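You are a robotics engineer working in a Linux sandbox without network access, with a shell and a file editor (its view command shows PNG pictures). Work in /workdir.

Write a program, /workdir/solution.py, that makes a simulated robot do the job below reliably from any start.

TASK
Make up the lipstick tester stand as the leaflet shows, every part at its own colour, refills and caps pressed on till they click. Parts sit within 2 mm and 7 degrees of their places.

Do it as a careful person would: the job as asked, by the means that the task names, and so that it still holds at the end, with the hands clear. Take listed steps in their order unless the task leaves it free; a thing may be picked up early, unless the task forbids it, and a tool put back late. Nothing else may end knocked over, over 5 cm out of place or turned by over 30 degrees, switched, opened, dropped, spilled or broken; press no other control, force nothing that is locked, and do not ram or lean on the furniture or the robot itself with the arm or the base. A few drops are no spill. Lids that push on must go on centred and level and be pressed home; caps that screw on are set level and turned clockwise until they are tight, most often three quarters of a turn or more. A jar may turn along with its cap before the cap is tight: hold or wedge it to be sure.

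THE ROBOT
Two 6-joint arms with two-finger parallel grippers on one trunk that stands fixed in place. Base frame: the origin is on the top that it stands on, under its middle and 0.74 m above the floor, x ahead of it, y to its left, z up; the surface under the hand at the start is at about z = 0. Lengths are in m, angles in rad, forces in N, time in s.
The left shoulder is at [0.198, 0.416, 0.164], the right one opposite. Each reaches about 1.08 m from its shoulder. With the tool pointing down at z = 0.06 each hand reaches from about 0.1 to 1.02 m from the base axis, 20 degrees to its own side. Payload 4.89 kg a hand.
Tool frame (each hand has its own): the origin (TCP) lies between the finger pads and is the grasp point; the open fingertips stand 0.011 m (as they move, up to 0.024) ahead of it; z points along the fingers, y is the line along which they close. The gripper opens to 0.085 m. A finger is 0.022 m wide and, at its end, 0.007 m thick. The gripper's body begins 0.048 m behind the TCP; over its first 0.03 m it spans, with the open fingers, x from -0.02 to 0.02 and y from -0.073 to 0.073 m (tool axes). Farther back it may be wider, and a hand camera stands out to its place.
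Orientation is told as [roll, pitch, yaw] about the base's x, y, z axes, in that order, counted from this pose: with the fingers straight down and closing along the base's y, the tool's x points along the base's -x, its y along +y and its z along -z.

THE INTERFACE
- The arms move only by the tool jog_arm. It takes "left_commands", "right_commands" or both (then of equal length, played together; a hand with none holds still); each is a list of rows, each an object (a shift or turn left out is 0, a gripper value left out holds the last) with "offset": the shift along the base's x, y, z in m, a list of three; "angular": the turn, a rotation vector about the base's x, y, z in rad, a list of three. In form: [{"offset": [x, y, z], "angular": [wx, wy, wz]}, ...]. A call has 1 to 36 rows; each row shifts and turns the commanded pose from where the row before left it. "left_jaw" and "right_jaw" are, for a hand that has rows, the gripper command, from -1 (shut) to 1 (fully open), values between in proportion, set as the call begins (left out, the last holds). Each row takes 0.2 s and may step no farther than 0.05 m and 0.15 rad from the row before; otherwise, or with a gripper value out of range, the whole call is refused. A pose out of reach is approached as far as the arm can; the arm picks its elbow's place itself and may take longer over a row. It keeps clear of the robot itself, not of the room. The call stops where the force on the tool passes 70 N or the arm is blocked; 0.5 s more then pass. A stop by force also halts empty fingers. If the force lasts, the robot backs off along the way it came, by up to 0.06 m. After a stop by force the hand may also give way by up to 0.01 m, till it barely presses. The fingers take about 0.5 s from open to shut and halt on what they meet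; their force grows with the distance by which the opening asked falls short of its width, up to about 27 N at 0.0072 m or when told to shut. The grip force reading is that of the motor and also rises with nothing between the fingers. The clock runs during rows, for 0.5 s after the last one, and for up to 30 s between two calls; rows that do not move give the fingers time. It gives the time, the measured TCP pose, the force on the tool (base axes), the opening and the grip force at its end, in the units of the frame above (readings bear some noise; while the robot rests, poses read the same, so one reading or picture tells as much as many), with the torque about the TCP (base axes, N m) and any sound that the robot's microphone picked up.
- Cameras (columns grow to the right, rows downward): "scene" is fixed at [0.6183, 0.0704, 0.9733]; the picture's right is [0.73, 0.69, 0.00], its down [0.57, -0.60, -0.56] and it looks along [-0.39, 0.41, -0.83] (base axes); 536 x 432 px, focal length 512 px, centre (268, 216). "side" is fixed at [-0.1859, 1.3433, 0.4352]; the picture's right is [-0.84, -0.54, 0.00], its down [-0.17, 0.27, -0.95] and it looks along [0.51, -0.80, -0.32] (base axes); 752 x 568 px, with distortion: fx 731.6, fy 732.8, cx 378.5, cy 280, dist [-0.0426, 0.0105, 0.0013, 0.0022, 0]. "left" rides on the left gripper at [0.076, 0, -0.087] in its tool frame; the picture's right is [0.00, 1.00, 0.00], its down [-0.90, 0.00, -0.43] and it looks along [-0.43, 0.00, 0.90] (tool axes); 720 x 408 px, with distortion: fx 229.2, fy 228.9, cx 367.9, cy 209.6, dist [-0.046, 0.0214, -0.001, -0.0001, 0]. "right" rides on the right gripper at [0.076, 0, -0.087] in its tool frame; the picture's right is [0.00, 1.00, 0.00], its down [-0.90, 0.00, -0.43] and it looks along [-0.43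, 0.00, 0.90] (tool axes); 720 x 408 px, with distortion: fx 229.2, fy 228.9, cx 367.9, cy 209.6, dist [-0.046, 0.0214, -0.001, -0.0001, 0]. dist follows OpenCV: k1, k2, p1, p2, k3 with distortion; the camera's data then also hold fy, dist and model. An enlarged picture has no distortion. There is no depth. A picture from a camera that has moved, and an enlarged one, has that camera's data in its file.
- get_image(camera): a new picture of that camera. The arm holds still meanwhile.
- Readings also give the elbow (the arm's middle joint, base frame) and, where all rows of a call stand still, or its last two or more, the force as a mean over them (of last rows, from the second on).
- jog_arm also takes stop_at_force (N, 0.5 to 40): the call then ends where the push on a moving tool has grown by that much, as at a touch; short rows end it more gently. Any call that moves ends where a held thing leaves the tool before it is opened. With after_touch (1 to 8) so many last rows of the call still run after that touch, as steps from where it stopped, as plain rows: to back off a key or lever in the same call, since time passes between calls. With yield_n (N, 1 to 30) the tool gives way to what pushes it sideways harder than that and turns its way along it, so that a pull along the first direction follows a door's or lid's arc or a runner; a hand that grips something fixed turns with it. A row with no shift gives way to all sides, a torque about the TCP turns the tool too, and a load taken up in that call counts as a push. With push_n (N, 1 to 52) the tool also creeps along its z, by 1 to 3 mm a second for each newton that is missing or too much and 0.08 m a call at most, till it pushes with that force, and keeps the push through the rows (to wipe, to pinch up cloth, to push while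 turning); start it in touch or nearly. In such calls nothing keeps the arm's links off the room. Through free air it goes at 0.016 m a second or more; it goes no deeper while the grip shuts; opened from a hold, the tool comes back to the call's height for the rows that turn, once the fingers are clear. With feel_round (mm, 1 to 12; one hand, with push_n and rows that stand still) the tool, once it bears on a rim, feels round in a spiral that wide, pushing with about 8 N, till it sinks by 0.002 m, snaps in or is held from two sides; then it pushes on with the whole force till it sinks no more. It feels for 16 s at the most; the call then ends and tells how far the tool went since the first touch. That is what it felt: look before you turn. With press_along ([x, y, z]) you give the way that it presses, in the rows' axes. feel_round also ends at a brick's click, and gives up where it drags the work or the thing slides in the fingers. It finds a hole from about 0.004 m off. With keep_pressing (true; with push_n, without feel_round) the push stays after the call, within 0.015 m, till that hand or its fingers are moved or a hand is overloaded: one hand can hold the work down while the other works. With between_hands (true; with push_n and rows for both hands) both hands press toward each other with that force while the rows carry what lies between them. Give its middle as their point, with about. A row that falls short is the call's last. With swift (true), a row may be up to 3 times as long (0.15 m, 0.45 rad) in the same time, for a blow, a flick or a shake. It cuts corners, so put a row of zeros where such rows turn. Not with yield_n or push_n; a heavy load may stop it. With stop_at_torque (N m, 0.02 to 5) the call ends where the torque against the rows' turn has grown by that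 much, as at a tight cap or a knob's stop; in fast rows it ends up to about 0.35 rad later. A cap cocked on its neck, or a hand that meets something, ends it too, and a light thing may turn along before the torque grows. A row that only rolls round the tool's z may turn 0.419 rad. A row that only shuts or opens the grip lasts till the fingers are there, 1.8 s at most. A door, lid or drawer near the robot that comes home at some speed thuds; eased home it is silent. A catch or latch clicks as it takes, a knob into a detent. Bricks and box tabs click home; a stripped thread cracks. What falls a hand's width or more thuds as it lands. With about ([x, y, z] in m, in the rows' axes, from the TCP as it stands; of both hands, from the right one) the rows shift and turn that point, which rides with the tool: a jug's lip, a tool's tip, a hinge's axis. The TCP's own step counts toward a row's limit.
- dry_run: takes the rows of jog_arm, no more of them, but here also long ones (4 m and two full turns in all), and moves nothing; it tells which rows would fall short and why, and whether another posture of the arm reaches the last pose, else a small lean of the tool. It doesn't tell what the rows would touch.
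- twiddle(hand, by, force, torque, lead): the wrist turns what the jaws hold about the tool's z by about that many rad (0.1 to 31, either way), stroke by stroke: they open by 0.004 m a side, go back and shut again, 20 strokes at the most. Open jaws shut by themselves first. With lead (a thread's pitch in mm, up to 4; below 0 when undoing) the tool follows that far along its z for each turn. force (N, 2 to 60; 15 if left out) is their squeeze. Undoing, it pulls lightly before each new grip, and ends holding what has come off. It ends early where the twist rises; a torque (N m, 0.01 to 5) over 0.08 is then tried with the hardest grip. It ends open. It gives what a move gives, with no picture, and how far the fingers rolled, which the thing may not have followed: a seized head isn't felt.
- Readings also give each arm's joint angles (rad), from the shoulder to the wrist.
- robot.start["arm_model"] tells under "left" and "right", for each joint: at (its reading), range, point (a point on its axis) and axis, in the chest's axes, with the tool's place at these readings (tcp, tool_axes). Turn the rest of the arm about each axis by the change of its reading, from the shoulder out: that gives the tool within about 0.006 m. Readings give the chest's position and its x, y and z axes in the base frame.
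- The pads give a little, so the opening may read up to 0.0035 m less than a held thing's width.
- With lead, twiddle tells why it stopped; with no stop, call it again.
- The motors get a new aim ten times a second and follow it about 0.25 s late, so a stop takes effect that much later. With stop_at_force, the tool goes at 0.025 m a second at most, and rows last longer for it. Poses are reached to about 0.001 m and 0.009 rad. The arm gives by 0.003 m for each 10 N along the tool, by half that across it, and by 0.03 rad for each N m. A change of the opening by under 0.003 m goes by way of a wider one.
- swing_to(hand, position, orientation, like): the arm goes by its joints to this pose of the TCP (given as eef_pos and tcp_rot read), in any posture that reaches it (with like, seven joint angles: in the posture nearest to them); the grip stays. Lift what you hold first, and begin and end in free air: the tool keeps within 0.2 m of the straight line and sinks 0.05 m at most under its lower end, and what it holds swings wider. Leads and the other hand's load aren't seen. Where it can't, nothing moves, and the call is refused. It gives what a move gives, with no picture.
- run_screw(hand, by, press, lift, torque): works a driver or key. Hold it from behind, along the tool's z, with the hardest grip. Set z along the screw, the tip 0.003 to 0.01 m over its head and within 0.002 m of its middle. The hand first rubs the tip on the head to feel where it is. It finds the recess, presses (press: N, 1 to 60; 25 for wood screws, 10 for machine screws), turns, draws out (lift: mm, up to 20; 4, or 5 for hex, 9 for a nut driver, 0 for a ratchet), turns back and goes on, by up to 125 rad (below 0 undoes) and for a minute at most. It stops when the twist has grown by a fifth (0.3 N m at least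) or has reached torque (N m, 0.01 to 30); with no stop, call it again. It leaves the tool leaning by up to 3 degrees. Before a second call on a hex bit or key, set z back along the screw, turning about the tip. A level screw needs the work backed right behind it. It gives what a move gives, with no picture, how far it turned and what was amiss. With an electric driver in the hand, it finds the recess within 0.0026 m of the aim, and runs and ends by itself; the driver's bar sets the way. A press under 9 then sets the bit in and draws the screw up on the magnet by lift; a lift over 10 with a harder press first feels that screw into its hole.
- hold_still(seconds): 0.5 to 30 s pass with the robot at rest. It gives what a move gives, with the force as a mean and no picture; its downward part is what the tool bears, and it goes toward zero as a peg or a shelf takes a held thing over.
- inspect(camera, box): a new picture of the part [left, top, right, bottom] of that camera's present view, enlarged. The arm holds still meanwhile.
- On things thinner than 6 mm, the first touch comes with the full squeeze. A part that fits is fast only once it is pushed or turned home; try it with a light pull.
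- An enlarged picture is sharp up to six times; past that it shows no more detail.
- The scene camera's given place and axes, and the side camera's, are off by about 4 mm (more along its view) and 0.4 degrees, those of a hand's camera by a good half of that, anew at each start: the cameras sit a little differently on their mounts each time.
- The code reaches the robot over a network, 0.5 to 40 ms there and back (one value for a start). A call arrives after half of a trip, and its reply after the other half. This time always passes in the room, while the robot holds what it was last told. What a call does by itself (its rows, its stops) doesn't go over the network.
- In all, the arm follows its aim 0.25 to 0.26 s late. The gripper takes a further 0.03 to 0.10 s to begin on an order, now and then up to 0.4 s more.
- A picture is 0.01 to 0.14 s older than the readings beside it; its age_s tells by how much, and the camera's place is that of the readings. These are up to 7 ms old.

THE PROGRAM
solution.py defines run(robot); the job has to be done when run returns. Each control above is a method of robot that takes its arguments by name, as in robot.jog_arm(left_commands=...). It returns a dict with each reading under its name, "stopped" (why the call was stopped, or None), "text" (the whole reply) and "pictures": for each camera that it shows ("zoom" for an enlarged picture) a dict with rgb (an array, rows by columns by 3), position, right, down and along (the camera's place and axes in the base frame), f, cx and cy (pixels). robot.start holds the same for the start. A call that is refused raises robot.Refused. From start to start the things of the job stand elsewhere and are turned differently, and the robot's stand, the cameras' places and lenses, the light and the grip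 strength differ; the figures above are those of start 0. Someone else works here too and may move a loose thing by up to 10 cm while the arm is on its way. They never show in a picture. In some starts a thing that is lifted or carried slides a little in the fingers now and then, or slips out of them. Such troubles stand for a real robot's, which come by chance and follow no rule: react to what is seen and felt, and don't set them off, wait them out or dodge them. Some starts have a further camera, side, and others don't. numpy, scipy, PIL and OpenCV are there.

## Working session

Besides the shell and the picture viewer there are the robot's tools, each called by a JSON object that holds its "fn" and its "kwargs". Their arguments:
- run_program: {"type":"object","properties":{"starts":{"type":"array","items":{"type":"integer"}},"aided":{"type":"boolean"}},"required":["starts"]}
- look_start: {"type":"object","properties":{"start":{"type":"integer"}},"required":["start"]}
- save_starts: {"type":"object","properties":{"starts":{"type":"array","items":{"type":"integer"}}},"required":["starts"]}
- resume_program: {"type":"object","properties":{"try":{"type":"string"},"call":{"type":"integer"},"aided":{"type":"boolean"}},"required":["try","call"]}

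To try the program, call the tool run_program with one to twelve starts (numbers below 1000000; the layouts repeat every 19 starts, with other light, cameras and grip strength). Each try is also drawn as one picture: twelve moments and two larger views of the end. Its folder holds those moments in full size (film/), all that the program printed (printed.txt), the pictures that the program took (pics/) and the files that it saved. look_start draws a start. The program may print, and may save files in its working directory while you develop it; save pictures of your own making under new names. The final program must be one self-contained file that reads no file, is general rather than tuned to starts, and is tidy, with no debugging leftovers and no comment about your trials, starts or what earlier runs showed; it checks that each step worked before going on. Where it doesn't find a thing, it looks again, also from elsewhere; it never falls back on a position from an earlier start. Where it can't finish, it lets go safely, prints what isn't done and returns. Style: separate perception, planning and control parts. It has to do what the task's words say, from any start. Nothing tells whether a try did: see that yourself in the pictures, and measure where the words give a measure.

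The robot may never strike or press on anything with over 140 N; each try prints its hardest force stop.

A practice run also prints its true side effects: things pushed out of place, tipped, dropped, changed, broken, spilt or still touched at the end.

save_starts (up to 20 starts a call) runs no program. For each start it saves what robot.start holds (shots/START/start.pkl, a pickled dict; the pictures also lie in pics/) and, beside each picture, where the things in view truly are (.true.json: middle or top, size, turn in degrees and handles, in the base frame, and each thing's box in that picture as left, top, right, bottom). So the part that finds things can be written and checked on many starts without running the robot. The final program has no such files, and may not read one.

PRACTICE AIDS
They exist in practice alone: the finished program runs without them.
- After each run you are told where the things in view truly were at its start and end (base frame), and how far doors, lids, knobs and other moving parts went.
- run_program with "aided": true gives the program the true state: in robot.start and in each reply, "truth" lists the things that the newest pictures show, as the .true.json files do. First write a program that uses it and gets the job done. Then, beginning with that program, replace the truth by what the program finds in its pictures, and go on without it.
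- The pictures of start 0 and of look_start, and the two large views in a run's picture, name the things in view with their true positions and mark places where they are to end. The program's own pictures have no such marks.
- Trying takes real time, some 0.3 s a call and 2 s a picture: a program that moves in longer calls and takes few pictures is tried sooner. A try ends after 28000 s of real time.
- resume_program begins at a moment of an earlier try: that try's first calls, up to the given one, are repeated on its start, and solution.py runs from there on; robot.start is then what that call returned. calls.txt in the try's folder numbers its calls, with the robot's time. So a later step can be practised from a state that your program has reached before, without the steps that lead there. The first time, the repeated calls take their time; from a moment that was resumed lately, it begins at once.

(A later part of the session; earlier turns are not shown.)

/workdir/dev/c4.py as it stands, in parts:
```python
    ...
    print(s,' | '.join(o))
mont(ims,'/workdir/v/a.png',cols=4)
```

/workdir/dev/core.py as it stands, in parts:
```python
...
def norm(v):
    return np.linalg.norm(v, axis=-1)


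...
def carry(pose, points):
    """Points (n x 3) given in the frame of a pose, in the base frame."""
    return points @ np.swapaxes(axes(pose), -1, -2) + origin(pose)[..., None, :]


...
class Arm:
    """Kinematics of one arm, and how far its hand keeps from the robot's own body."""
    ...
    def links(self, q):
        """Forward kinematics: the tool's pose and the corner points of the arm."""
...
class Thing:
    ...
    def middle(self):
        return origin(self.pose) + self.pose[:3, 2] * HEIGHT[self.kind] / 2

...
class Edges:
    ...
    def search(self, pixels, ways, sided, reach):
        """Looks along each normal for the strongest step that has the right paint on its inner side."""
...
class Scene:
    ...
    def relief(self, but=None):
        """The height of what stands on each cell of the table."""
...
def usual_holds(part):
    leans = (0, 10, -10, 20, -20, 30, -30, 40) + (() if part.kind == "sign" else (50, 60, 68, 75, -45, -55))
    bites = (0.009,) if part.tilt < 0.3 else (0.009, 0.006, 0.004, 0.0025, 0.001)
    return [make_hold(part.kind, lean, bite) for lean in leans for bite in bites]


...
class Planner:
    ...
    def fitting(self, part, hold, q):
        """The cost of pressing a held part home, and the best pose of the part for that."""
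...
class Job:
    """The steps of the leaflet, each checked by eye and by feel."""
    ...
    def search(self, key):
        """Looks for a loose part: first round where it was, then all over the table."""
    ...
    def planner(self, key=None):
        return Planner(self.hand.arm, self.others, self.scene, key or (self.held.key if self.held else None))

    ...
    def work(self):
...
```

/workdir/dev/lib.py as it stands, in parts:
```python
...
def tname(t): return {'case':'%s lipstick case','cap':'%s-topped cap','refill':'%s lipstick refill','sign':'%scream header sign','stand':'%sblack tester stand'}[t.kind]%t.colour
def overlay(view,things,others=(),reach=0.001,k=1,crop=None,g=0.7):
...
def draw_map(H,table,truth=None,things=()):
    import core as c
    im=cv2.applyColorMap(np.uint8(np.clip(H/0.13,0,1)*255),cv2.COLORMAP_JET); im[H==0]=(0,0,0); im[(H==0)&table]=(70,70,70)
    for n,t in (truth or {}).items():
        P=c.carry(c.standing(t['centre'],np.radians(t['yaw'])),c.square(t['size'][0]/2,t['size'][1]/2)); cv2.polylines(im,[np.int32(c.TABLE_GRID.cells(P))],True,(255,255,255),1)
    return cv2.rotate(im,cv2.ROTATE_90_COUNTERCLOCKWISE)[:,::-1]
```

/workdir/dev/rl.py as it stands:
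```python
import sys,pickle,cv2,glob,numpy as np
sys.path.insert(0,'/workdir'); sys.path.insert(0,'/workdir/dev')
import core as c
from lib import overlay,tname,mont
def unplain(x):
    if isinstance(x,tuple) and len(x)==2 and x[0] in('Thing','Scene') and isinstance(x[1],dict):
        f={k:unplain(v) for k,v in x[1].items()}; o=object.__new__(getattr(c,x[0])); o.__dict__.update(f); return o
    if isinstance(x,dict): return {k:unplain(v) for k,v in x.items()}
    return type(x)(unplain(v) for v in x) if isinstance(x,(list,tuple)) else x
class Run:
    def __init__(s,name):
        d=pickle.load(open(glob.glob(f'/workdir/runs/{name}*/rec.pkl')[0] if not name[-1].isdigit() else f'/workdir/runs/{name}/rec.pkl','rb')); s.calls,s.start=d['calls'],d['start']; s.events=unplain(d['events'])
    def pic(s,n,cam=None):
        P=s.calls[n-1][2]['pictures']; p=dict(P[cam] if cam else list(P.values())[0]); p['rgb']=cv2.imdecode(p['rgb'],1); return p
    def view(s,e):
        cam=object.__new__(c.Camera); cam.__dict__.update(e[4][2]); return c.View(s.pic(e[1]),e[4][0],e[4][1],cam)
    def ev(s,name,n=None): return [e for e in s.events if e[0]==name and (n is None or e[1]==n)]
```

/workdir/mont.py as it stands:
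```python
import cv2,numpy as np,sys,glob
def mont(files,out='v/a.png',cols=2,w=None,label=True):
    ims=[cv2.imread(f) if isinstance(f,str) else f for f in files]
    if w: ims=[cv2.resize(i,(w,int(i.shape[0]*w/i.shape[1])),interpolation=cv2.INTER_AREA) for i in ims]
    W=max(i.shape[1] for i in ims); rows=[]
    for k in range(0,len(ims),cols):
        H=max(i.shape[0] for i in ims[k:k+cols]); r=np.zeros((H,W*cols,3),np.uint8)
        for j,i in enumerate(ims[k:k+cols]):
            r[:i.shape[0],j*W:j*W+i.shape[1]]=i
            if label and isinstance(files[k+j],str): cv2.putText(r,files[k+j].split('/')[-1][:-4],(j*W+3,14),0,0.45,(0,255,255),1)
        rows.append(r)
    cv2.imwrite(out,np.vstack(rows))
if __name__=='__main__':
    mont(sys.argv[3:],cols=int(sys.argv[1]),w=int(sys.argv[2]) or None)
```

```bash
cd /workdir && cat > dev/lg.sh <<'E'
#!/bin/sh
# lg.sh RUN FROM TO : log lines in a range of calls
awk -v a=$2 -v b=$3 '{n=substr($1,2)+0; if(n>=a&&n<=b) print}' /workdir/runs/$1/log.txt | sed "s/{'stop_at_force': \([0-9.]*\)}/f\1/; s/  */ /g; s/ tilt / t/" | cut -c1-${4:-170}
E
chmod +x dev/lg.sh; dev/lg.sh 012_start3 118 185;  dev/lg.sh 012_start3 350 372
```

```text
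#118 225s see_stand stand s0.96 d(-0.3 0.2 0.0) a(0.0 0.0 0.1) err (0.3 0.1 0.0) t0/0
#118 225s see_seated ('case', 'red') -0.3
#118 225s take [('refill', 'purple')]
#118 225s transfer c1.5 lean 30 doubt 0.0 direct True
#121 233s see_loose purple refill s0.76 d(0.2 0.3 0.0) a(0.0 0.0 0.0) err (0.1 -0.0 0.5) t0/0
#123 237s jog f4 (218.1 399.9 57.5) F (0.9 -0.6 -0.2) w34.4 
#124 239s jog f4 (214.8 401.6 49.4) F (0.4 0.7 1.3) w34.4 
#127 242s see_held purple refill s0.90 d(-0.0 -0.1 0.0) a(0.0 0.0 0.0) err (0.1 0.6 0.5) t0/0
#127 242s fit 
#129 246s see_held purple refill s0.87 d(0.0 0.0 -0.0) a(0.0 0.0 0.0) err (0.2 -0.6 0.6) t0/1
#129 246s see_stand stand s0.99 d(-0.0 0.3 0.0) a(0.0 0.0 -0.1) err (0.2 0.3 0.0) t0/0
#132 250s see_held purple refill s0.88 d(0.0 0.0 0.0) a(0.0 0.0 0.0) err (0.2 0.1 -0.0) t0/1
#132 250s see_stand stand s0.89 d(-0.0 0.0 0.0) a(0.0 0.0 0.0) err (0.2 0.4 0.0) t0/0
#132 250s press_home 
#134 258s jog f5 (207.8 622.6 77.8) F (0.4 0.5 0.9) w16.1 snap STOP 26 touch 
#134 258s let_go 
#138 262s see_stand stand s0.99 d(0.2 0.1 0.0) a(0.0 0.0 -0.0) err (0.4 0.5 0.0) t0/0
#138 262s see_seated ('refill', 'purple') 2.8
#138 262s TROUBLE the part is not home
#139 264s search [('refill', 'purple')]
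#147 287s take [('refill', 'purple')]
#147 287s transfer c0.1 lean 0 doubt 0.0 direct True
#150 292s see_loose purple refill s0.69 d(-0.2 0.7 -0.0) a(0.7 -1.8 -0.0) err (0.2 0.8 -1.4) t1/0
#152 296s jog f4 (201.3 625.1 81.8) F (0.4 0.1 1.0) w33.4 
#153 298s jog f4 (201.0 624.2 73.7) F (0.0 -0.1 1.1) w33.4 
#156 302s see_held purple refill s0.54 d(-0.8 -1.3 2.4) a(-0.3 0.2 -0.0) err (0.3 0.1 0.3) t1/1
#156 302s fit 
#158 304s see_held purple refill s0.65 d(0.0 0.0 0.0) a(0.0 0.0 0.0) err (0.3 -0.5 0.5) t0/0
#158 304s see_stand stand s0.93 d(0.4 0.2 0.0) a(0.0 0.0 0.0) err (0.5 0.5 0.0) t0/0
#161 307s see_held purple refill s0.66 d(0.0 -0.0 -0.0) a(0.0 0.0 0.0) err (-0.0 -0.8 0.3) t0/1
#161 307s see_stand stand s0.84 d(-0.3 -0.3 0.0) a(0.0 0.0 -0.0) err (0.2 0.3 0.0) t0/0
#161 307s press_home 
#163 312s jog f5 (202.2 623.6 87.8) F (-1.1 0.1 0.2) w16.4 STOP 13 touch 
#164 314s jog f7 (202.2 623.9 87.8) F (-0.4 0.1 0.8) w16.4 STOP 4 touch 
#165 315s jog f9 (202.2 623.8 87.8) F (-0.6 -0.9 0.0) w16.4 STOP 5 touch 
#166 317s jog f11 (202.2 623.9 87.8) F (-0.5 0.1 1.4) w16.4 STOP 5 touch 
#167 319s jog f13 (202.2 623.9 87.8) F (0.0 -0.1 0.4) w16.4 STOP 6 touch 
#168 321s jog f15 (202.2 624.0 87.7) F (0.6 -0.4 0.8) w16.4 STOP 7 touch 
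#168 321s let_go 
#172 325s see_stand stand s0.85 d(-0.1 0.2 0.0) a(0.0 0.0 0.0) err (0.1 0.5 0.0) t0/0
#172 325s see_seated ('refill', 'purple') 12.8
#172 325s TROUBLE the part is not home
#173 327s search [('refill', 'purple')]
#181 345s take [('refill', 'purple')]
#181 345s transfer c0.3 lean 0 doubt 0.0 direct True
#184 350s see_loose purple refill s0.71 d(0.5 0.3 14.6) a(0.7 -1.5 -0.0) err (0.0 0.2 0.3) t0/0
#184 350s transfer c0.2 lean 0 doubt 0.0 direct True
#351 653s see_held red cap s0.86 d(0.0 0.0 0.0) a(0.0 0.0 0.0) err (-0.4 0.9 -1.1) t0/0
#351 653s see_stand stand s0.98 d(0.1 -0.1 0.0) a(0.0 0.0 -0.0) err (0.4 0.2 0.0) t0/0
#351 653s press_home 
#353 662s jog f5 (170.0 756.8 101.5) F (0.0 -0.1 0.4) w20.1 
#354 665s jog f5 (170.1 756.7 93.2) F (-0.3 0.0 0.1) w20.1 STOP 11 touch 
#355 667s jog f7 (170.0 756.8 93.2) F (-0.4 0.8 2.2) w20.1 STOP 4 touch 
#356 669s jog f9 (170.3 756.7 92.1) F (0.6 -0.7 1.2) w20.1 snap STOP 6 touch 
#356 669s let_go 
#360 673s see_stand stand s0.98 d(0.1 0.0 0.0) a(0.0 0.0 -0.0) err (0.6 0.2 0.0) t0/0
#360 673s see_seated ('cap', 'red') 0.2
#360 673s take [('sign', '')]
#360 673s transfer c0.9 lean 0 doubt 0.0 direct True
#363 680s see_loose sign s0.93 d(0.2 -0.1 0.0) a(0.0 0.0 0.3) err (-0.3 -0.1 0.0) t0/0
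#365 685s jog f4 (424.3 253.8 110.7) F (-0.2 -0.8 0.0) w22.2 
#366 686s jog f4 (423.9 253.4 102.6) F (0.2 0.5 -0.1) w22.2 
#369 690s see_held sign s0.95 d(-0.3 0.0 -0.0) a(0.0 0.0 0.0) err (0.0 0.2 -0.5) t0/0
#369 690s fit 
#370 696s jog {} (263.7 686.5 228.7) F (0.8 0.2 0.7) w0.0 thud STOP 26 the held thing left the tool 
#370 696s TROUBLE the arm did not get where it was sent
#370 696s TROUBLE the part is not in the fingers
#371 697s search [('sign', '')]
```

```bash
cd /workdir && for s in 0 1 5 9 12; do echo "== $s: $(ls runs/012_start$s/pics | wc -l)"; tail -c 300 runs/012_start$s/printed.txt; done; grep -H "left the tool\|thud" runs/012*/log.txt | cut -c1-160; python - <<'E'
import re,glob
for f in sorted(glob.glob('/workdir/runs/012*/log.txt')):
    for l in open(f):
        m=re.search(r'(see_held|see_loose|see_stand) (.*?) s([\d.]+) d\((.*?)\) a\((.*?)\) err \((.*?)\) tilt (\d+)/(\d+)',l)
        if m:
            import numpy as np
            d=np.array(m[4].split(),float); e=np.array(m[6].split(),float)
            if np.linalg.norm(d-e)>(3 if m[1]!='see_loose' else 5) or np.linalg.norm(e)>2.5: print(f[14:25],re.sub(' +',' ',l.strip()))
        elif 'None' in l: print(f[14:25],re.sub(' +',' ',l.strip()))
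E
```

```text
== 0: 52
#45 65s TROUBLE the part is not in the fingers
#45 65s TROUBLE the part is not in the fingers
#46 66s search [('case', 'purple')]
== 1: 48
== 5: 36
== 9: 38
== 12: 38
runs/012_start3/log.txt:#370 696s   jog {} (263.7 686.5 228.7) F (0.8 0.2 0.7) w0.0 thud STOP 26 the held thing left the tool 
012_start10 #69 155s see_loose purple case s0.39 d(-1.9 0.2 0.0) a(0.0 0.0 -1.9) err (-3.0 -0.8 14.0) tilt 0/0
012_start10 #75 164s see_held purple case s0.87 d(2.8 1.2 -13.9) a(0.1 -0.2 0.0) err (0.1 0.1 -0.1) tilt 0/1
012_start10 #182 349s see_held pink refill s0.49 d(-1.1 2.5 3.7) a(-2.6 -1.6 0.0) err (-1.5 2.8 4.3) tilt 3/1
012_start10 #185 352s see_held pink refill s0.45 d(-0.0 0.0 -0.0) a(0.0 0.0 0.0) err (-1.1 3.3 4.2) tilt 0/3
012_start10 #199 382s see_loose orange refill s0.59 d(4.2 -1.4 0.8) a(-3.7 -3.6 0.5) err (3.8 -2.3 1.5) tilt 90/98
012_start10 #205 390s see_held orange refill s0.69 d(-2.4 3.6 -4.5) a(-4.7 -4.6 -0.1) err (1.3 0.8 -3.8) tilt 83/97
012_start10 #207 397s see_held orange refill s0.60 d(-0.1 0.0 0.0) a(0.0 0.0 0.0) err (1.1 -3.1 -0.5) tilt 0/14
012_start10 #207 397s see_stand None
012_start10 #211 405s see_held orange refill s0.57 d(0.0 0.0 0.0) a(0.0 0.0 0.0) err (1.0 -3.5 0.1) tilt 0/14
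012_start10 #211 405s see_stand None
012_start10 #215 413s see_held orange refill s0.58 d(-0.0 0.0 0.0) a(0.0 0.0 0.0) err (1.0 -3.5 -0.7) tilt 0/14
012_start10 #215 413s see_stand None
012_start10 #219 421s see_held orange refill s0.59 d(-0.1 0.1 -0.0) a(0.0 0.0 0.0) err (1.3 -2.8 -0.2) tilt 0/14
012_start10 #219 421s see_stand None
012_start10 #223 429s see_held orange refill s0.59 d(0.0 -0.0 -0.0) a(0.0 0.0 0.0) err (1.5 -3.0 0.2) tilt 0/14
012_start10 #223 429s see_stand None
012_start10 #227 437s see_held orange refill s0.60 d(-0.0 -0.1 -0.0) a(0.0 0.0 0.0) err (1.3 -3.4 -0.3) tilt 0/14
012_start10 #227 437s see_stand None
012_start10 #231 445s see_held orange refill s0.58 d(0.0 0.1 -0.0) a(0.0 0.0 0.0) err (1.5 -3.0 0.3) tilt 0/14
012_start10 #231 445s see_stand None
012_start10 #235 453s see_held orange refill s0.58 d(0.1 0.1 -0.0) a(0.0 0.0 0.0) err (1.0 -3.1 0.5) tilt 0/14
012_start10 #235 453s see_stand None
012_start10 #239 463s see_held orange refill s0.60 d(-0.0 -0.1 0.0) a(0.0 0.0 0.0) err (3.3 -0.8 -0.0) tilt 0/14
012_start11 #46 68s see_held red case s0.95 d(1.4 0.0 -1.8) a(0.2 1.7 -0.0) err (2.3 -0.6 -1.4) tilt 2/0
012_start11 #48 114s see_held red case s0.94 d(0.1 -0.1 -0.0) a(0.0 0.0 0.0) err (1.9 0.8 -2.2) tilt 0/1
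012_start11 #51 117s see_held red case s0.91 d(0.0 0.0 0.0) a(0.0 0.0 0.0) err (2.5 1.2 -1.6) tilt 0/2
012_start3/ #184 350s see_loose purple refill s0.71 d(0.5 0.3 14.6) a(0.7 -1.5 -0.0) err (0.0 0.2 0.3) tilt 0/0
012_start4/ #71 161s see_stand None
012_start4/ #78 173s see_stand None
012_start4/ #85 184s see_stand None
012_start4/ #92 195s see_stand None
012_start4/ #250 494s see_held orange refill s0.60 d(-0.5 0.0 -0.7) a(0.5 -1.7 -0.0) err (-1.4 -0.5 -2.3) tilt 0/0
012_start4/ #252 501s see_held orange refill s0.66 d(-0.1 -0.2 0.0) a(0.0 0.0 0.0) err (0.7 0.1 -2.8) tilt 0/0
012_start6/ #46 98s see_held purple case s0.86 d(3.5 -1.6 -3.8) a(-4.1 -11.6 0.0) err (4.3 -1.7 -3.6) tilt 12/0
012_start6/ #48 103s see_held purple case s0.90 d(-0.0 0.0 0.0) a(0.0 0.0 0.0) err (3.7 -0.2 -4.8) tilt 0/12
012_start6/ #51 107s see_held purple case s0.63 d(-3.2 0.9 4.4) a(0.8 11.8 -0.0) err (0.6 0.3 -0.8) tilt 12/12
012_start6/ #128 247s see_loose pink case s0.40 d(-1.7 0.2 0.0) a(0.0 0.0 2.1) err (-7.9 0.4 7.0) tilt 90/0
012_start6/ #134 256s see_held pink case s0.45 d(-0.0 0.0 -0.4) a(0.0 0.1 -0.0) err (-8.5 1.0 6.4) tilt 90/0
012_start6/ #137 266s see_held None
012_start6/ #139 271s see_held pink case s0.31 d(-0.5 -0.8 3.4) a(0.1 -0.0 0.0) err (3.5 6.7 9.7) tilt 90/0
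012_start6/ #162 318s see_held pink case s0.95 d(-1.7 0.1 -2.3) a(0.5 0.8 -0.0) err (-1.6 -0.0 -2.4) tilt 1/0
012_start6/ #164 323s see_held pink case s0.75 d(-1.8 -0.8 3.8) a(-1.2 0.1 0.0) err (-2.2 0.1 0.7) tilt 1/1
012_start6/ #167 327s see_held pink case s0.80 d(2.5 -0.0 3.6) a(3.5 -0.3 0.0) err (-0.5 -0.0 5.0) tilt 4/0
012_start6/ #209 396s see_held red case s0.93 d(0.2 1.1 -1.9) a(-1.8 0.1 -0.0) err (0.5 1.8 -1.8) tilt 2/0
012_start6/ #212 399s see_held red case s0.91 d(-0.1 -0.1 -0.0) a(0.0 0.0 0.0) err (0.4 1.6 -2.3) tilt 0/2
012_start6/ #250 470s see_held pink refill s0.64 d(-1.9 -2.5 -3.9) a(0.9 -0.6 -0.0) err (-1.8 -2.9 -4.2) tilt 1/1
012_start6/ #253 474s see_held pink refill s0.66 d(1.8 2.2 3.3) a(-0.5 0.3 0.0) err (0.1 -0.1 0.1) tilt 1/1
012_start6/ #278 533s see_loose orange refill s0.87 d(1.1 5.7 -0.6) a(-1.2 4.7 -2.6) err (0.1 -0.3 0.9) tilt 95/96
012_start6/ #304 576s see_stand None
012_start6/ #308 586s see_stand None
012_start6/ #312 596s see_stand None
012_start6/ #316 606s see_stand None
012_start6/ #320 615s see_stand None
012_start6/ #324 625s see_stand None
012_start6/ #328 635s see_stand None
012_start6/ #332 644s see_stand None
012_start7/ #48 124s see_held red case s0.83 d(-0.8 0.1 -4.7) a(0.0 -0.4 -0.0) err (-3.2 0.6 -4.0) tilt 0/2
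012_start7/ #51 127s see_held red case s0.80 d(0.2 0.2 -0.0) a(0.0 0.0 0.0) err (-2.7 0.6 -4.0) tilt 0/3
012_start7/ #67 154s see_held orange case s0.36 d(-7.9 -0.4 -21.2) a(0.1 3.5 0.0) err (-8.7 -0.6 -20.8) tilt 4/0
012_start7/ #69 160s see_held orange case s0.34 d(2.4 -1.8 -20.6) a(-6.9 -6.9 0.0) err (-3.0 2.5 -42.6) tilt 10/4
012_start7/ #76 176s see_loose None
012_start7/ #173 342s see_held pink case s0.72 d(-0.7 1.4 -2.3) a(-1.6 -1.1 -0.0) err (-0.8 1.6 -2.2) tilt 2/0
012_start7/ #175 347s see_held pink case s0.94 d(-0.1 -0.1 -0.0) a(0.0 0.0 0.0) err (0.1 2.7 -2.7) tilt 0/2
012_start7/ #178 351s see_held pink case s0.89 d(-0.0 0.1 0.0) a(0.0 0.0 0.0) err (0.2 2.2 -1.8) tilt 0/2
012_start7/ #193 376s see_held purple case s0.49 d(0.2 0.4 -1.4) a(-0.7 -0.6 -0.0) err (-1.4 1.2 -1.7) tilt 1/0
012_start7/ #195 382s see_held purple case s0.93 d(-0.2 -0.1 -0.0) a(0.0 0.0 0.0) err (2.3 -0.1 -1.7) tilt 0/1
012_start7/ #198 386s see_held purple case s0.83 d(0.0 0.1 0.0) a(0.0 0.0 0.0) err (2.1 -0.5 -1.4) tilt 0/1
012_start8/ #155 322s see_stand None
012_start8/ #159 331s see_stand None
012_start8/ #163 340s see_stand None
012_start8/ #167 348s see_stand None
012_start8/ #171 357s see_stand None
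012_start8/ #175 365s see_stand None
012_start8/ #179 373s see_stand None
012_start8/ #183 382s see_stand None
012_start8/ #212 443s see_stand stand s0.46 d(0.6 -1.5 0.0) a(0.0 0.0 -1.4) err (-1.5 2.4 0.0) tilt 0/0
```

```bash
cd /workdir/dev && cat > sl.py <<'E'
from rl import *
for n in sys.argv[1:]:
    R=Run(n); last=None
    for e in R.events:
        if e[0]=='see_loose': last=None
        if e[0]!='see_held': continue
        p=e[2][0]; T=e[5].get(tname(p))
        if not T: continue
        x=c.carry(np.linalg.inv(e[4][0]),np.array([T['centre']]))[0]*1e3
        if last is not None and np.linalg.norm(x-last)>1.7: print(n,e[1],p.name,(x-last).round(1),T['tilt'])
        last=x
E
python sl.py 011_start2 012_start3 012_start4 012_start6 012_start7 012_start8 012_start10 012_start11; cd ..; dev/lg.sh 012_start6 37 90 150
```

```text
012_start7 48 red case [0.6 0.1 1.8] 2
#37 53s see_stand stand s0.94 d(-0.0 0.3 0.0) a(0.0 0.0 0.1) err (0.1 0.4 0.0) t0/0
#37 53s see_stand stand s0.95 d(0.2 -0.1 0.0) a(0.0 0.0 -0.1) err (0.4 0.0 0.0) t0/0
#37 53s see_stand stand s0.92 d(0.3 0.1 0.0) a(0.0 0.0 -0.0) err (0.4 0.2 0.0) t0/0
#37 53s first_survey cam (1.0 0.9 -0.8) (-1.9 -0.5 -0.0) | sign 0.80 err (-0.5 0.6 0.0) t0/0; orange cap 0.59 err (-0.6 0.2 0.0) tilt 0/0; purple refi
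#37 53s take [('case', 'purple')]
#37 53s transfer c1.5 lean 20 doubt 0.0 direct True
#40 60s see_loose purple case s0.80 d(1.6 -0.2 0.0) a(0.0 0.0 -0.6) err (1.0 -0.0 0.0) t0/0
#42 93s jog f4 (250.1 923.1 52.2) F (-0.5 -0.9 0.2) w39.7 
#43 95s jog f4 (248.1 924.8 44.1) F (-0.4 -0.4 0.6) w39.7 
#46 98s see_held purple case s0.86 d(3.5 -1.6 -3.8) a(-4.1 -11.6 0.0) err (4.3 -1.7 -3.6) t12/0
#46 98s fit 
#48 103s see_held purple case s0.90 d(-0.0 0.0 0.0) a(0.0 0.0 0.0) err (3.7 -0.2 -4.8) t0/12
#48 103s see_stand stand s0.87 d(0.3 0.4 0.0) a(0.0 0.0 -0.0) err (0.5 0.5 0.0) t0/0
#51 107s see_held purple case s0.63 d(-3.2 0.9 4.4) a(0.8 11.8 -0.0) err (0.6 0.3 -0.8) t12/12
#51 107s see_stand stand s0.97 d(0.0 -0.1 0.0) a(0.0 0.0 0.0) err (0.5 0.4 0.0) t0/0
#53 110s see_held purple case s0.80 d(-0.4 -0.1 -0.0) a(0.0 0.0 0.0) err (-0.0 0.4 -0.7) t0/0
#53 110s see_stand stand s0.98 d(0.1 0.0 0.0) a(0.0 0.0 -0.0) err (0.6 0.5 0.0) t0/0
#56 114s see_held purple case s0.83 d(0.0 0.2 -0.0) a(0.0 0.0 0.0) err (0.6 0.0 -0.6) t0/0
#56 114s see_stand stand s0.92 d(-0.1 0.2 0.0) a(0.0 0.0 0.0) err (0.5 0.7 0.0) t0/0
#56 114s press_home 
#58 121s jog f5 (206.5 526.5 56.3) F (-0.4 -0.2 -0.1) w22.0 STOP 21 touch 
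#58 121s let_go 
#62 125s see_stand stand s0.97 d(0.0 -0.1 0.0) a(0.0 0.0 -0.0) err (0.5 0.5 0.0) t0/0
#62 125s see_seated ('case', 'purple') -1.6
#62 125s take [('case', 'pink')]
#62 125s transfer c2.3 lean 30 doubt 0.0 direct True
#65 131s see_loose pink case s0.70 d(0.1 0.1 0.0) a(0.0 0.0 1.0) err (-0.8 0.4 0.0) t0/0
#67 135s jog f4 (235.3 820.8 51.2) F (0.0 -0.3 0.3) w39.6 
#68 136s jog f4 (230.6 819.5 44.1) F (0.0 0.6 -0.1) w39.6 
#71 139s see_held pink case s0.86 d(0.0 -0.2 2.4) a(0.4 -1.1 -0.0) err (0.1 0.1 1.7) t1/0
#71 139s fit 
#73 144s see_held pink case s0.89 d(0.0 0.1 0.0) a(0.0 0.0 0.0) err (0.5 -0.3 2.3) t0/1
#73 144s see_stand stand s0.95 d(-0.1 -0.2 0.0) a(0.0 0.0 -0.1) err (0.5 0.3 0.0) t0/0
#76 148s see_held pink case s0.89 d(0.0 0.0 -0.0) a(0.0 0.0 0.0) err (-0.3 0.2 2.2) t0/1
#76 148s see_stand stand s0.94 d(-0.2 -0.2 0.0) a(0.0 0.0 0.0) err (0.3 0.1 0.0) t0/0
#76 148s press_home 
#78 152s jog f5 (203.4 579.2 67.5) F (3.2 1.3 0.1) w21.9 STOP 7 touch 
#79 155s jog f7 (204.3 579.6 56.1) F (-0.6 1.1 1.7) w21.9 STOP 15 touch 
#80 157s jog f9 (204.4 579.6 56.1) F (-0.2 -0.5 0.6) w21.9 STOP 4 touch 
#81 158s jog f11 (204.6 579.6 56.1) F (0.0 -1.3 1.4) w21.9 STOP 4 touch 
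#82 160s jog f13 (204.6 579.9 56.1) F (0.1 -0.2 0.6) w21.9 STOP 6 touch 
#83 162s jog f15 (204.8 579.9 56.4) F (-0.5 -0.1 2.0) w21.9 STOP 7 touch 
#83 162s let_go 
#87 167s see_stand stand s0.96 d(0.3 -0.1 0.0) a(0.0 0.0 -0.0) err (0.5 -0.0 0.0) t0/0
#87 167s see_seated ('case', 'pink') 7.3
#87 167s TROUBLE the part is not home
#88 168s search [('case', 'pink')]
```

View /workdir/runs/012_start6/film.png

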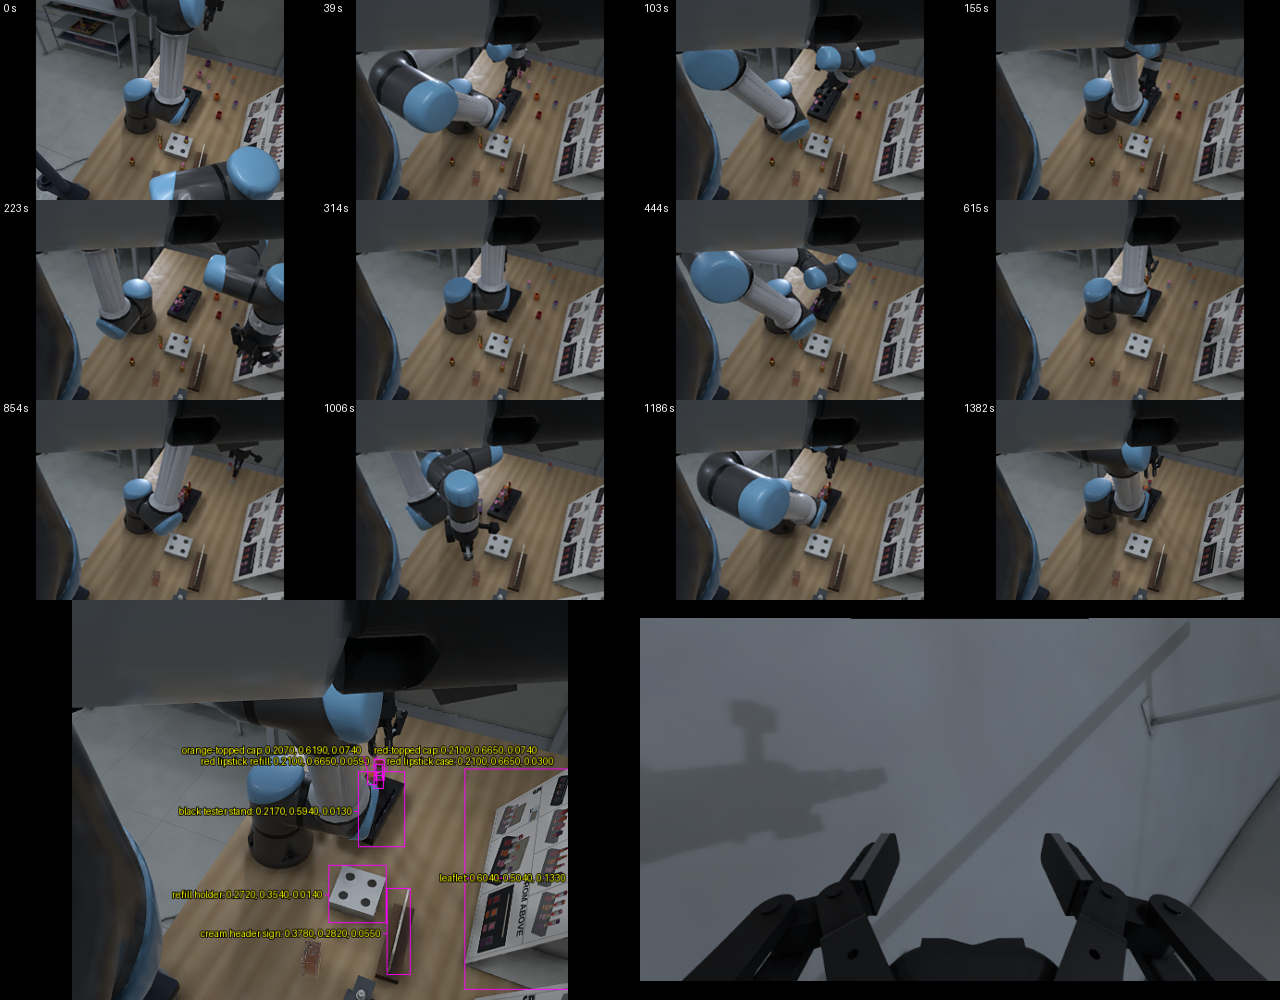

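```bash
cd /workdir/dev && cat > tr.py <<'E'
from rl import *
# prints every change of the true place of things that are not in the hand
for n in sys.argv[1:]:
    R=Run(n); last={}; q=None
    for i,(name,k,r) in enumerate(R.calls):
        if 'left_eef_pos' in r: p=np.array(r['left_eef_pos']); w=r['left_gripper_width']
        for t in (r.get('truth') or []) if r['pictures'] else []:
            x=np.array(t['centre']); key=t['name']+('' if t['name']!='leaflet' else str(x[1]>0.2))
            held=np.linalg.norm(x-p)<0.065 and w<0.026
            if key in last and np.linalg.norm(x-last[key][0])>0.0025 and not held and not last[key][2] and 'leaflet' not in key: print(n,'#%d-%d'%(last[key][1],i+1),t['name'],last[key][0],x,t['tilt'])
            last[key]=(x,i+1,held)
E
python tr.py 011_start2 012_start3 012_start4 012_start6 012_start7 012_start8 012_start10 012_start11
```

```text
012_start6 #468-470 purple lipstick case [0.2   0.526 0.03 ] [0.121 0.507 0.011] 90
012_start6 #468-470 purple lipstick refill [0.2   0.526 0.059] [0.11  0.535 0.011] 91
012_start6 #468-470 purple-topped cap [0.2   0.526 0.074] [0.105 0.548 0.011] 91
012_start7 #61-67 orange lipstick case [0.48  0.561 0.018] [0.481 0.56  0.029] 0
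012_start7 #67-69 orange lipstick case [0.481 0.56  0.029] [0.522 0.321 0.078] 4
012_start7 #69-76 orange lipstick case [0.522 0.321 0.078] [0.515 0.347 0.011] 90
```

```bash
cd /workdir/dev && python - <<'E'
from rl import *
R=Run('012_start6'); arm=c.Arm('left',R.start)
cap=np.array([0.2,0.526,0.098])
for i in range(456,480):
    n,k,r=R.calls[i]
    if 'left_joint angles' in r:
        q=np.array(r['left_joint angles'])[arm.JOINTS]; L=arm.links(q)
        print(i+1,n,len(k.get('left_commands',[])),r['left_eef_pos'],q.round(2),'sh',L['shoulder'].round(3),round(np.linalg.norm((L['shoulder']-cap)[:2]),3),r.get('heard'))
print(arm.shoulder_out,arm.upper,arm.fore,arm.base)
# closest passes of shoulder centre to the purple cap after it was seated
out=[]
for i in range(400,len(R.calls)):
    n,k,r=R.calls[i]
    if 'left_joint angles' in r:
        q=np.array(r['left_joint angles'])[arm.JOINTS]; out.append((i+1,q[0],q[1]))
print([(a,round(b,2),round(d,2)) for a,b,d in out if a<460][::2])
E
grep -n "take \[" ../runs/012_start6/log.txt | tail -6
```

```text
457 jog_arm 4 [0.206, 0.6184, 0.1077] [-1.51 -0.64  2.62  1.98  1.57  0.52] sh [0.198 0.412 0.164] 0.114 None
458 jog_arm 2 [0.2071, 0.618, 0.1427] [-1.51 -0.69  2.54  1.85  1.57  0.52] sh [0.198 0.411 0.164] 0.115 None
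460 jog_arm 2 [0.207, 0.6182, 0.1426] [-1.51 -0.69  2.54  1.85  1.57  0.52] sh [0.198 0.411 0.164] 0.115 None
461 jog_arm 5 [0.1988, 0.6358, 0.1991] [-1.55 -0.69  2.39  1.7   1.57  0.55] sh [0.198 0.417 0.164] 0.109 None
463 jog_arm 30 [0.2461, 0.647, 0.2002] [-1.36 -0.55  2.34  1.79  1.57 -2.75] sh [0.195 0.391 0.164] 0.135 None
465 jog_arm 35 [0.295, 0.7703, 0.199] [-1.3  -0.15  2.1   1.94  1.57  1.49] sh [0.193 0.384 0.164] 0.143 None
467 jog_arm 23 [0.2256, 0.6255, 0.1992] [-1.42 -0.66  2.38  1.73  1.58 -1.07] sh [0.196 0.399 0.164] 0.127 None
469 jog_arm 12 [-0.0436, 0.6999, 0.2397] [-2.39 -0.56  2.24  1.69  1.57 -2.05] sh [0.154 0.521 0.164] 0.047 None
471 jog_arm 9 [0.1025, 0.7167, 0.2413] [-1.89 -0.55  2.23  1.69  1.57 -2.03] sh [0.191 0.464 0.164] 0.063 None
473 jog_arm 9 [0.2345, 0.662, 0.2402] [-1.41 -0.56  2.24  1.69  1.57 -2.03] sh [0.196 0.398 0.164] 0.128 None
475 jog_arm 9 [0.3279, 0.5524, 0.2395] [-0.93 -0.56  2.24  1.69  1.57 -2.04] sh [0.17  0.337 0.164] 0.191 None
477 jog_arm 9 [0.3585, 0.4121, 0.241] [-0.44 -0.56  2.24  1.68  1.57 -2.03] sh [0.119 0.295 0.164] 0.245 None
479 jog_arm 9 [0.3208, 0.2721, 0.2395] [ 0.05 -0.55  2.24  1.69  1.57 -2.03] sh [0.053 0.282 0.164] 0.285 None
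0.1380338 0.42499071903498525 0.39196613308671596 [0.0598 0.42   0.164 ]
[(401, np.float64(-1.29), np.float64(-0.63)), (404, np.float64(-1.3), np.float64(-0.62)), (407, np.float64(-1.29), np.float64(-0.56)), (409, np.float64(-1.3), np.float64(-0.55)), (411, np.float64(-1.3), np.float64(-0.58)), (414, np.float64(-1.3), np.float64(-0.62)), (417, np.float64(-1.21), np.float64(0.06)), (419, np.float64(-1.22), np.float64(0.14)), (421, np.float64(-1.22), np.float64(0.12)), (425, np.float64(-1.45), np.float64(-0.69)), (428, np.float64(-1.46), np.float64(-0.67)), (430, np.float64(-1.45), np.float64(-0.61)), (432, np.float64(-1.45), np.float64(-0.61)), (434, np.float64(-1.44), np.float64(-0.63)), (437, np.float64(-1.45), np.float64(-0.68)), (440, np.float64(-1.13), np.float64(0.26)), (442, np.float64(-1.13), np.float64(0.35)), (444, np.float64(-1.13), np.float64(0.32)), (448, np.float64(-1.5), np.float64(-0.7)), (451, np.float64(-1.51), np.float64(-0.68)), (453, np.float64(-1.51), np.float64(-0.61)), (455, np.float64(-1.51), np.float64(-0.6)), (457, np.float64(-1.51), np.float64(-0.64))]
227:#370 722s take [('refill', 'red')]
243:#390 760s take [('cap', 'purple')]
261:#413 805s take [('cap', 'pink')]
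280:#436 846s take [('cap', 'orange')]
309:#654 1254s take [('cap', 'orange')]
314:#695 1340s take [('cap', 'red')]
```

```bash
cd /workdir/dev && cat > sh.py <<'E'
from rl import *
# sh.py run:call ... : shows the recorded events with overlays
ims=[]
for a in sys.argv[2:]:
    n,ks=a.split(':'); R=Run(n)
    for k in map(int,ks.split(',')):
        es=[e for e in R.events if e[1]==k]
        if es:
            v=R.view(es[0]); th=[e[3] for e in es if isinstance(e[3],c.Thing)]
            im=overlay(v,th) if th else (255*(v.rgb[...,::-1]/255.)**.7).astype('u1')
        else: im=(255*(R.pic(k)['rgb'][...,::-1]/255.)**.7).astype('u1')
        im=np.ascontiguousarray(im); cv2.putText(im,'%s #%d'%(n[9:],k),(4,22),0,.7,(0,255,255),2); ims.append(im)
cols=int(sys.argv[1]); mont(ims,'/workdir/v/a.png',cols,w=min(720,1290//cols))
E
python sh.py 3 012_start10:199,205,207 012_start8:147,153,155 012_start4:71 012_start7:61,67; cd ..; dev/lg.sh 012_start7 58 110 140; dev/lg.sh 012_start8 141 156 140;  dev/lg.sh 012_start8 185 222 140
```

```text
#58 140s see_stand stand s0.98 d(0.3 -0.1 0.0) a(0.0 0.0 0.0) err (-0.4 0.2 0.0) t0/0
#58 140s see_seated ('case', 'red') 1.1
#58 140s take [('case', 'orange')]
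#58 140s transfer c10.2 lean 30 doubt 3.0 direct False
#61 145s see_loose orange case s0.75 d(0.6 0.3 0.0) a(0.0 0.0 -0.6) err (-0.5 0.2 0.0) t0/0
#63 149s jog f4 (467.9 561.2 51.5) F (-0.2 0.3 0.4) w48.8 
#64 151s jog f4 (472.3 561.0 45.1) F (-0.7 -1.3 0.1) w48.8 
#67 154s see_held orange case s0.36 d(-7.9 -0.4 -21.2) a(0.1 3.5 0.0) err (-8.7 -0.6 -20.8) t4/0
#67 154s set_down 
#69 160s see_held orange case s0.34 d(2.4 -1.8 -20.6) a(-6.9 -6.9 0.0) err (-3.0 2.5 -42.6) t10/4
#70 162s jog f3 (523.1 320.4 94.2) F (-0.3 -0.2 -0.1) w31.3 
#71 165s jog f2 (523.4 320.2 81.4) F (0.5 0.4 0.1) w31.3 
#71 165s let_go 
#74 169s take [('case', 'orange')]
#74 169s transfer c2.0 lean 0 doubt 0.0 direct True
#76 176s see_loose None
#76 176s TROUBLE the part is not where it was
#77 177s search [('case', 'orange')]
#85 200s take [('case', 'orange')]
#85 200s transfer c11.7 lean -76 doubt 0.6 direct False
#87 206s see_loose orange case s0.76 d(0.1 -0.1 0.0) a(0.0 0.0 0.2) err (0.2 0.3 0.0) t90/90
#89 210s jog f4 (528.3 334.0 35.6) F (0.1 0.4 -0.4) w40.7 
#90 211s jog f4 (527.3 336.1 29.4) F (0.3 -0.5 0.4) w40.7 
#93 214s see_held orange case s0.88 d(-0.3 -0.2 -0.9) a(-0.9 -0.9 -0.0) err (0.1 0.2 1.6) t89/92
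#93 214s set_down 
#95 220s see_held orange case s0.91 d(0.2 0.3 -0.7) a(-0.5 0.5 -0.0) err (0.9 0.4 0.4) t90/91
#96 223s jog f3 (348.0 492.1 38.8) F (-1.1 -0.6 -0.7) w21.8 
#97 226s jog f2 (347.4 491.4 32.0) F (-0.3 1.5 -0.1) w21.8 STOP 9 touch 
#97 226s let_go 
#100 229s take [('case', 'orange')]
#100 229s transfer c8.8 lean -92 doubt 0.0 direct False
#103 233s see_loose orange case s0.83 d(-1.8 -0.3 0.0) a(0.0 0.0 -0.1) err (0.2 -0.3 0.0) t90/90
#105 237s jog f4 (343.5 487.0 34.2) F (0.4 -0.2 -1.3) w40.6 
#106 239s jog f4 (343.0 486.6 26.2) F (-0.3 0.4 0.3) w40.6 
#109 242s see_held orange case s0.89 d(0.3 -0.1 -0.3) a(1.1 -1.1 -0.0) err (0.1 0.6 -0.2) t89/90
#109 242s set_down 
#144 297s see_stand stand s0.97 d(0.1 -0.1 0.0) a(0.0 0.0 -0.0) err (0.4 0.2 0.0) t0/0
#144 297s see_seated ('refill', 'red') 0.4
#144 297s take [('refill', 'orange')]
#144 297s transfer c7.7 lean 76 doubt 1.6 direct True
#147 307s see_loose orange refill s0.85 d(-0.9 -0.7 -0.2) a(-1.8 -1.6 -0.3) err (0.7 -0.4 0.6) t96/96
#149 311s jog f4 (168.1 256.5 37.8) F (-0.3 0.2 -0.4) w33.4 
#150 313s jog f4 (165.9 257.4 31.4) F (0.2 -0.2 1.0) w33.4 
#153 315s see_held orange refill s0.85 d(0.4 -0.6 0.2) a(0.0 0.0 0.0) err (0.7 -1.1 0.5) t96/96
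#153 315s fit 
#155 322s see_held orange refill s0.78 d(0.1 -0.1 -0.0) a(0.0 0.0 0.0) err (0.8 0.5 1.6) t0/1
#155 322s see_stand None
#155 322s find_stand_again 
#185 386s TROUBLE the part does not line up
#185 386s set_down 
#187 392s see_held orange refill s0.89 d(-0.0 -0.2 -0.0) a(0.0 0.0 0.0) err (-0.8 0.6 1.1) t0/1
#188 395s jog f3 (255.5 725.3 46.4) F (0.4 0.3 0.2) w15.6 
#189 397s jog f2 (255.8 726.2 40.8) F (0.4 -0.4 0.7) w15.6 STOP 8 touch 
#189 397s let_go 
#193 402s search [('refill', 'orange')]
#201 424s take [('refill', 'orange')]
#201 424s transfer c0.9 lean 0 doubt 0.0 direct True
#204 431s see_loose orange refill s0.91 d(-0.1 0.9 0.0) a(0.0 0.0 0.0) err (-0.1 1.0 0.5) t0/0
#206 435s jog f4 (277.5 720.3 55.9) F (0.9 0.0 -0.4) w33.7 
#207 437s jog f4 (277.3 720.7 48.1) F (1.1 -1.1 0.2) w33.7 
#210 439s see_held orange refill s0.77 d(0.1 -0.0 0.0) a(0.0 0.0 0.0) err (0.1 0.6 0.4) t0/0
#210 439s fit 
#212 443s see_held orange refill s0.80 d(-0.1 0.0 -0.0) a(0.0 0.0 0.0) err (-0.5 0.4 -0.0) t0/0
#212 443s see_stand stand s0.46 d(0.6 -1.5 0.0) a(0.0 0.0 -1.4) err (-1.5 2.4 0.0) t0/0
#215 447s see_held orange refill s0.85 d(0.0 -0.0 -0.0) a(0.0 0.0 0.0) err (-0.1 0.4 -0.1) t0/0
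#215 447s see_stand stand s0.96 d(1.7 -2.2 0.0) a(0.0 0.0 -3.8) err (0.2 0.2 0.0) t0/0
#215 447s press_home 
#217 454s jog f5 (261.6 567.1 76.0) F (0.1 0.9 0.4) w15.7 snap STOP 26 touch 
#217 454s let_go 
#221 458s see_stand stand s0.98 d(0.0 0.1 0.0) a(0.0 0.0 0.0) err (0.2 0.3 0.0) t0/0
#221 458s see_seated ('refill', 'orange') -1.0
#221 458s take [('refill', 'pink')]
#221 458s transfer c1.6 lean 0 doubt 0.0 direct True
```

View /workdir/v/a.png

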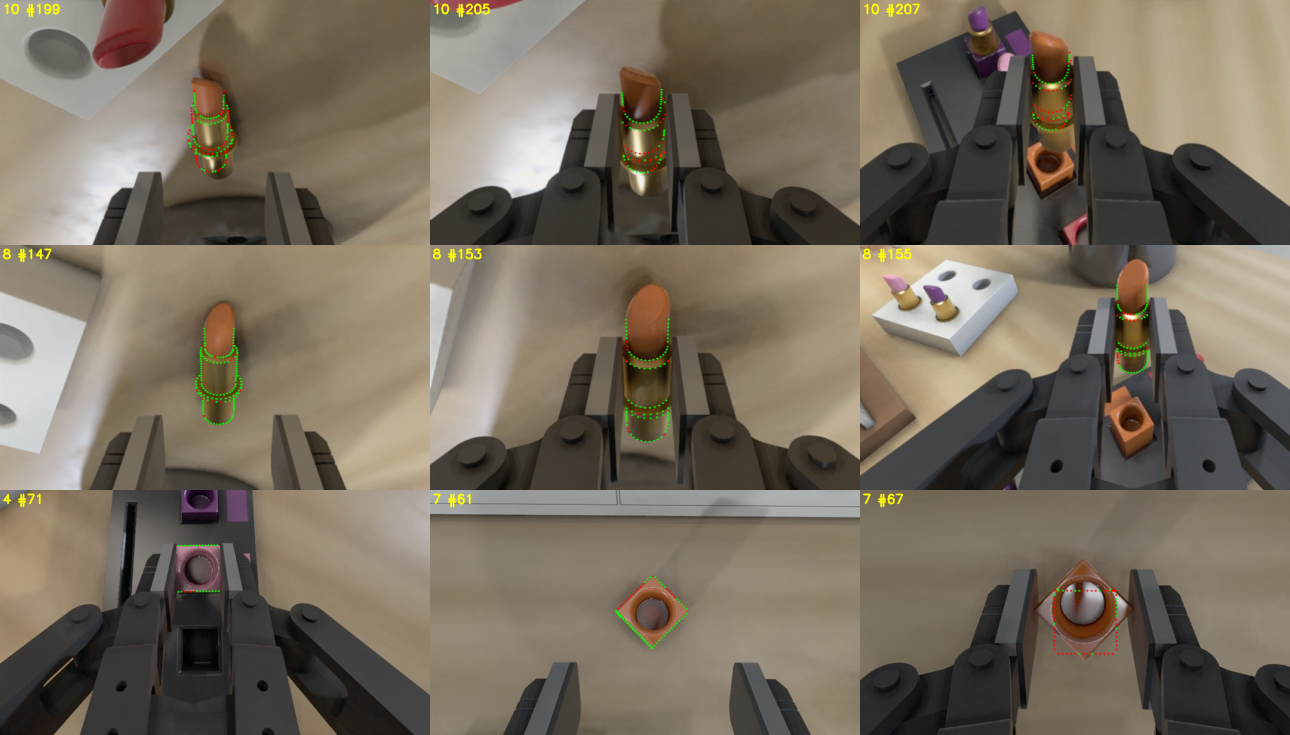

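```bash
cd /workdir && ls runs/012_start0/pics | tail -16 | tr '\n' ' '; python mont.py 3 430 $(ls runs/012_start0/pics/*.png | tail -6)
```

```text
036_left.json 036_left.png 039_zoom.json 039_zoom.png 042_zoom.json 042_zoom.png 046_zoom.json 046_zoom.png 050_zoom.json 050_zoom.png 058_left.json 058_left.png 061_left.json 061_left.png 064_left.json 064_left.png 
```

View /workdir/v/a.png

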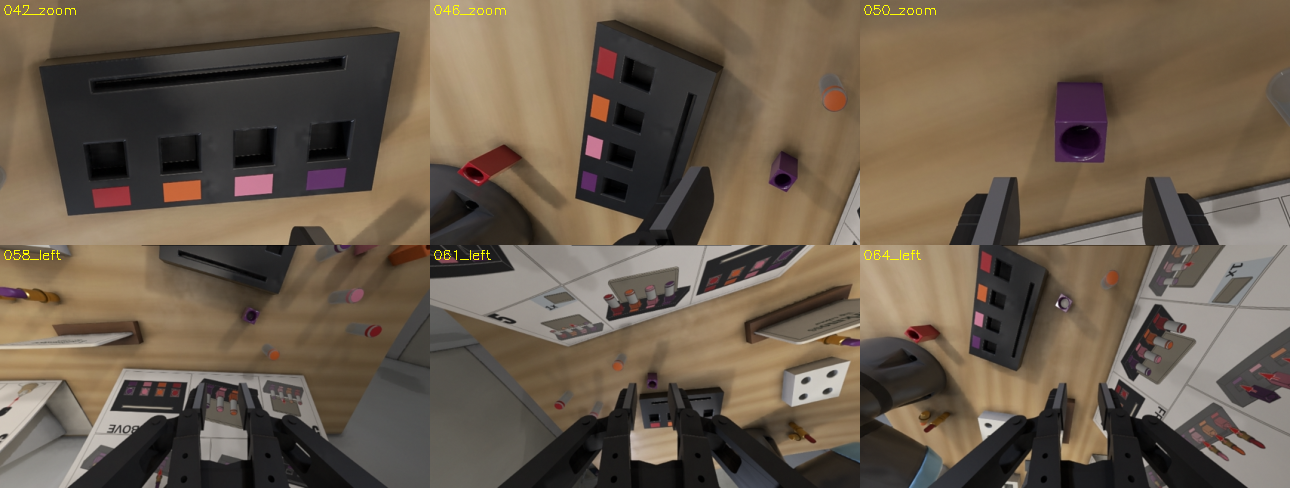

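```bash
cd /workdir/dev && cat >> rl.py <<'E'
class Done(Exception): pass
class Fake:
    """Plays the recorded replies back, whatever is asked."""
    def __init__(s,R,upto): s.R,s.n,s.upto,s.start=R,0,upto,R.start
    class Refused(Exception): pass
    def __getattr__(s,name):
        def call(**k):
            if s.n>=s.upto: raise Done()
            n,_,r=s.R.calls[s.n]; s.n+=1
            if n!=name: raise Done('diverged at %d: %s/%s'%(s.n,name,n))
            return dict(r,pictures={a:dict(p,rgb=cv2.imdecode(p['rgb'],1)) for a,p in r['pictures'].items()})
        return call
def replay(name,upto,mod=c):
    R=Run(name); job=mod.Job(Fake(R,upto))
    try: job.work()
    except Done as e: print('done',e)
    return R,job
E
OMP_NUM_THREADS=1 python - <<'E'
from rl import *
import resource
from lib import draw_map
R,job=replay('012_start8',261)
print('rss',resource.getrusage(0).ru_maxrss/1e3)
sc=job.scene; key=('cap','red'); P=job.planner(key); part=sc.loose[key]; q=job.hand.q
picks=P.picks(part,c.usual_holds(part),q); print(len(picks),[round(p[0],1) for p in picks])
print([P.fitting(part,h.pose,q)[0] for _,_,h in picks])
print({k:p.middle.round(3) for k,p in sc.loose.items()})
cv2.imwrite('/workdir/v/a.png',draw_map(np.minimum(sc.relief(),.13),sc.table))
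E
```

```text
Traceback (most recent call last):
  File "<stdin>", line 4, in <module>
  File "/workdir/dev/rl.py", line 32, in replay
    try: job.work()
         ~~~~~~~~^^
  File "/workdir/dev/core.py", line 1714, in work
    self.first_survey()
    ~~~~~~~~~~~~~~~~~^^
  File "/workdir/dev/core.py", line 1501, in first_survey
    close = self.views_of(stand, 3, 0.17, zoom=True)
  File "/workdir/dev/core.py", line 1509, in views_of
    self.go(pose)
    ~~~~~~~^^^^^^
  File "/workdir/dev/core.py", line 1551, in go
    self.hand.travel(legs)
    ~~~~~~~~~~~~~~~~^^^^^^
  File "/workdir/dev/core.py", line 1406, in travel
    raise Trouble("the arm did not get where it was sent")
core.Trouble: the arm did not get where it was sent
```

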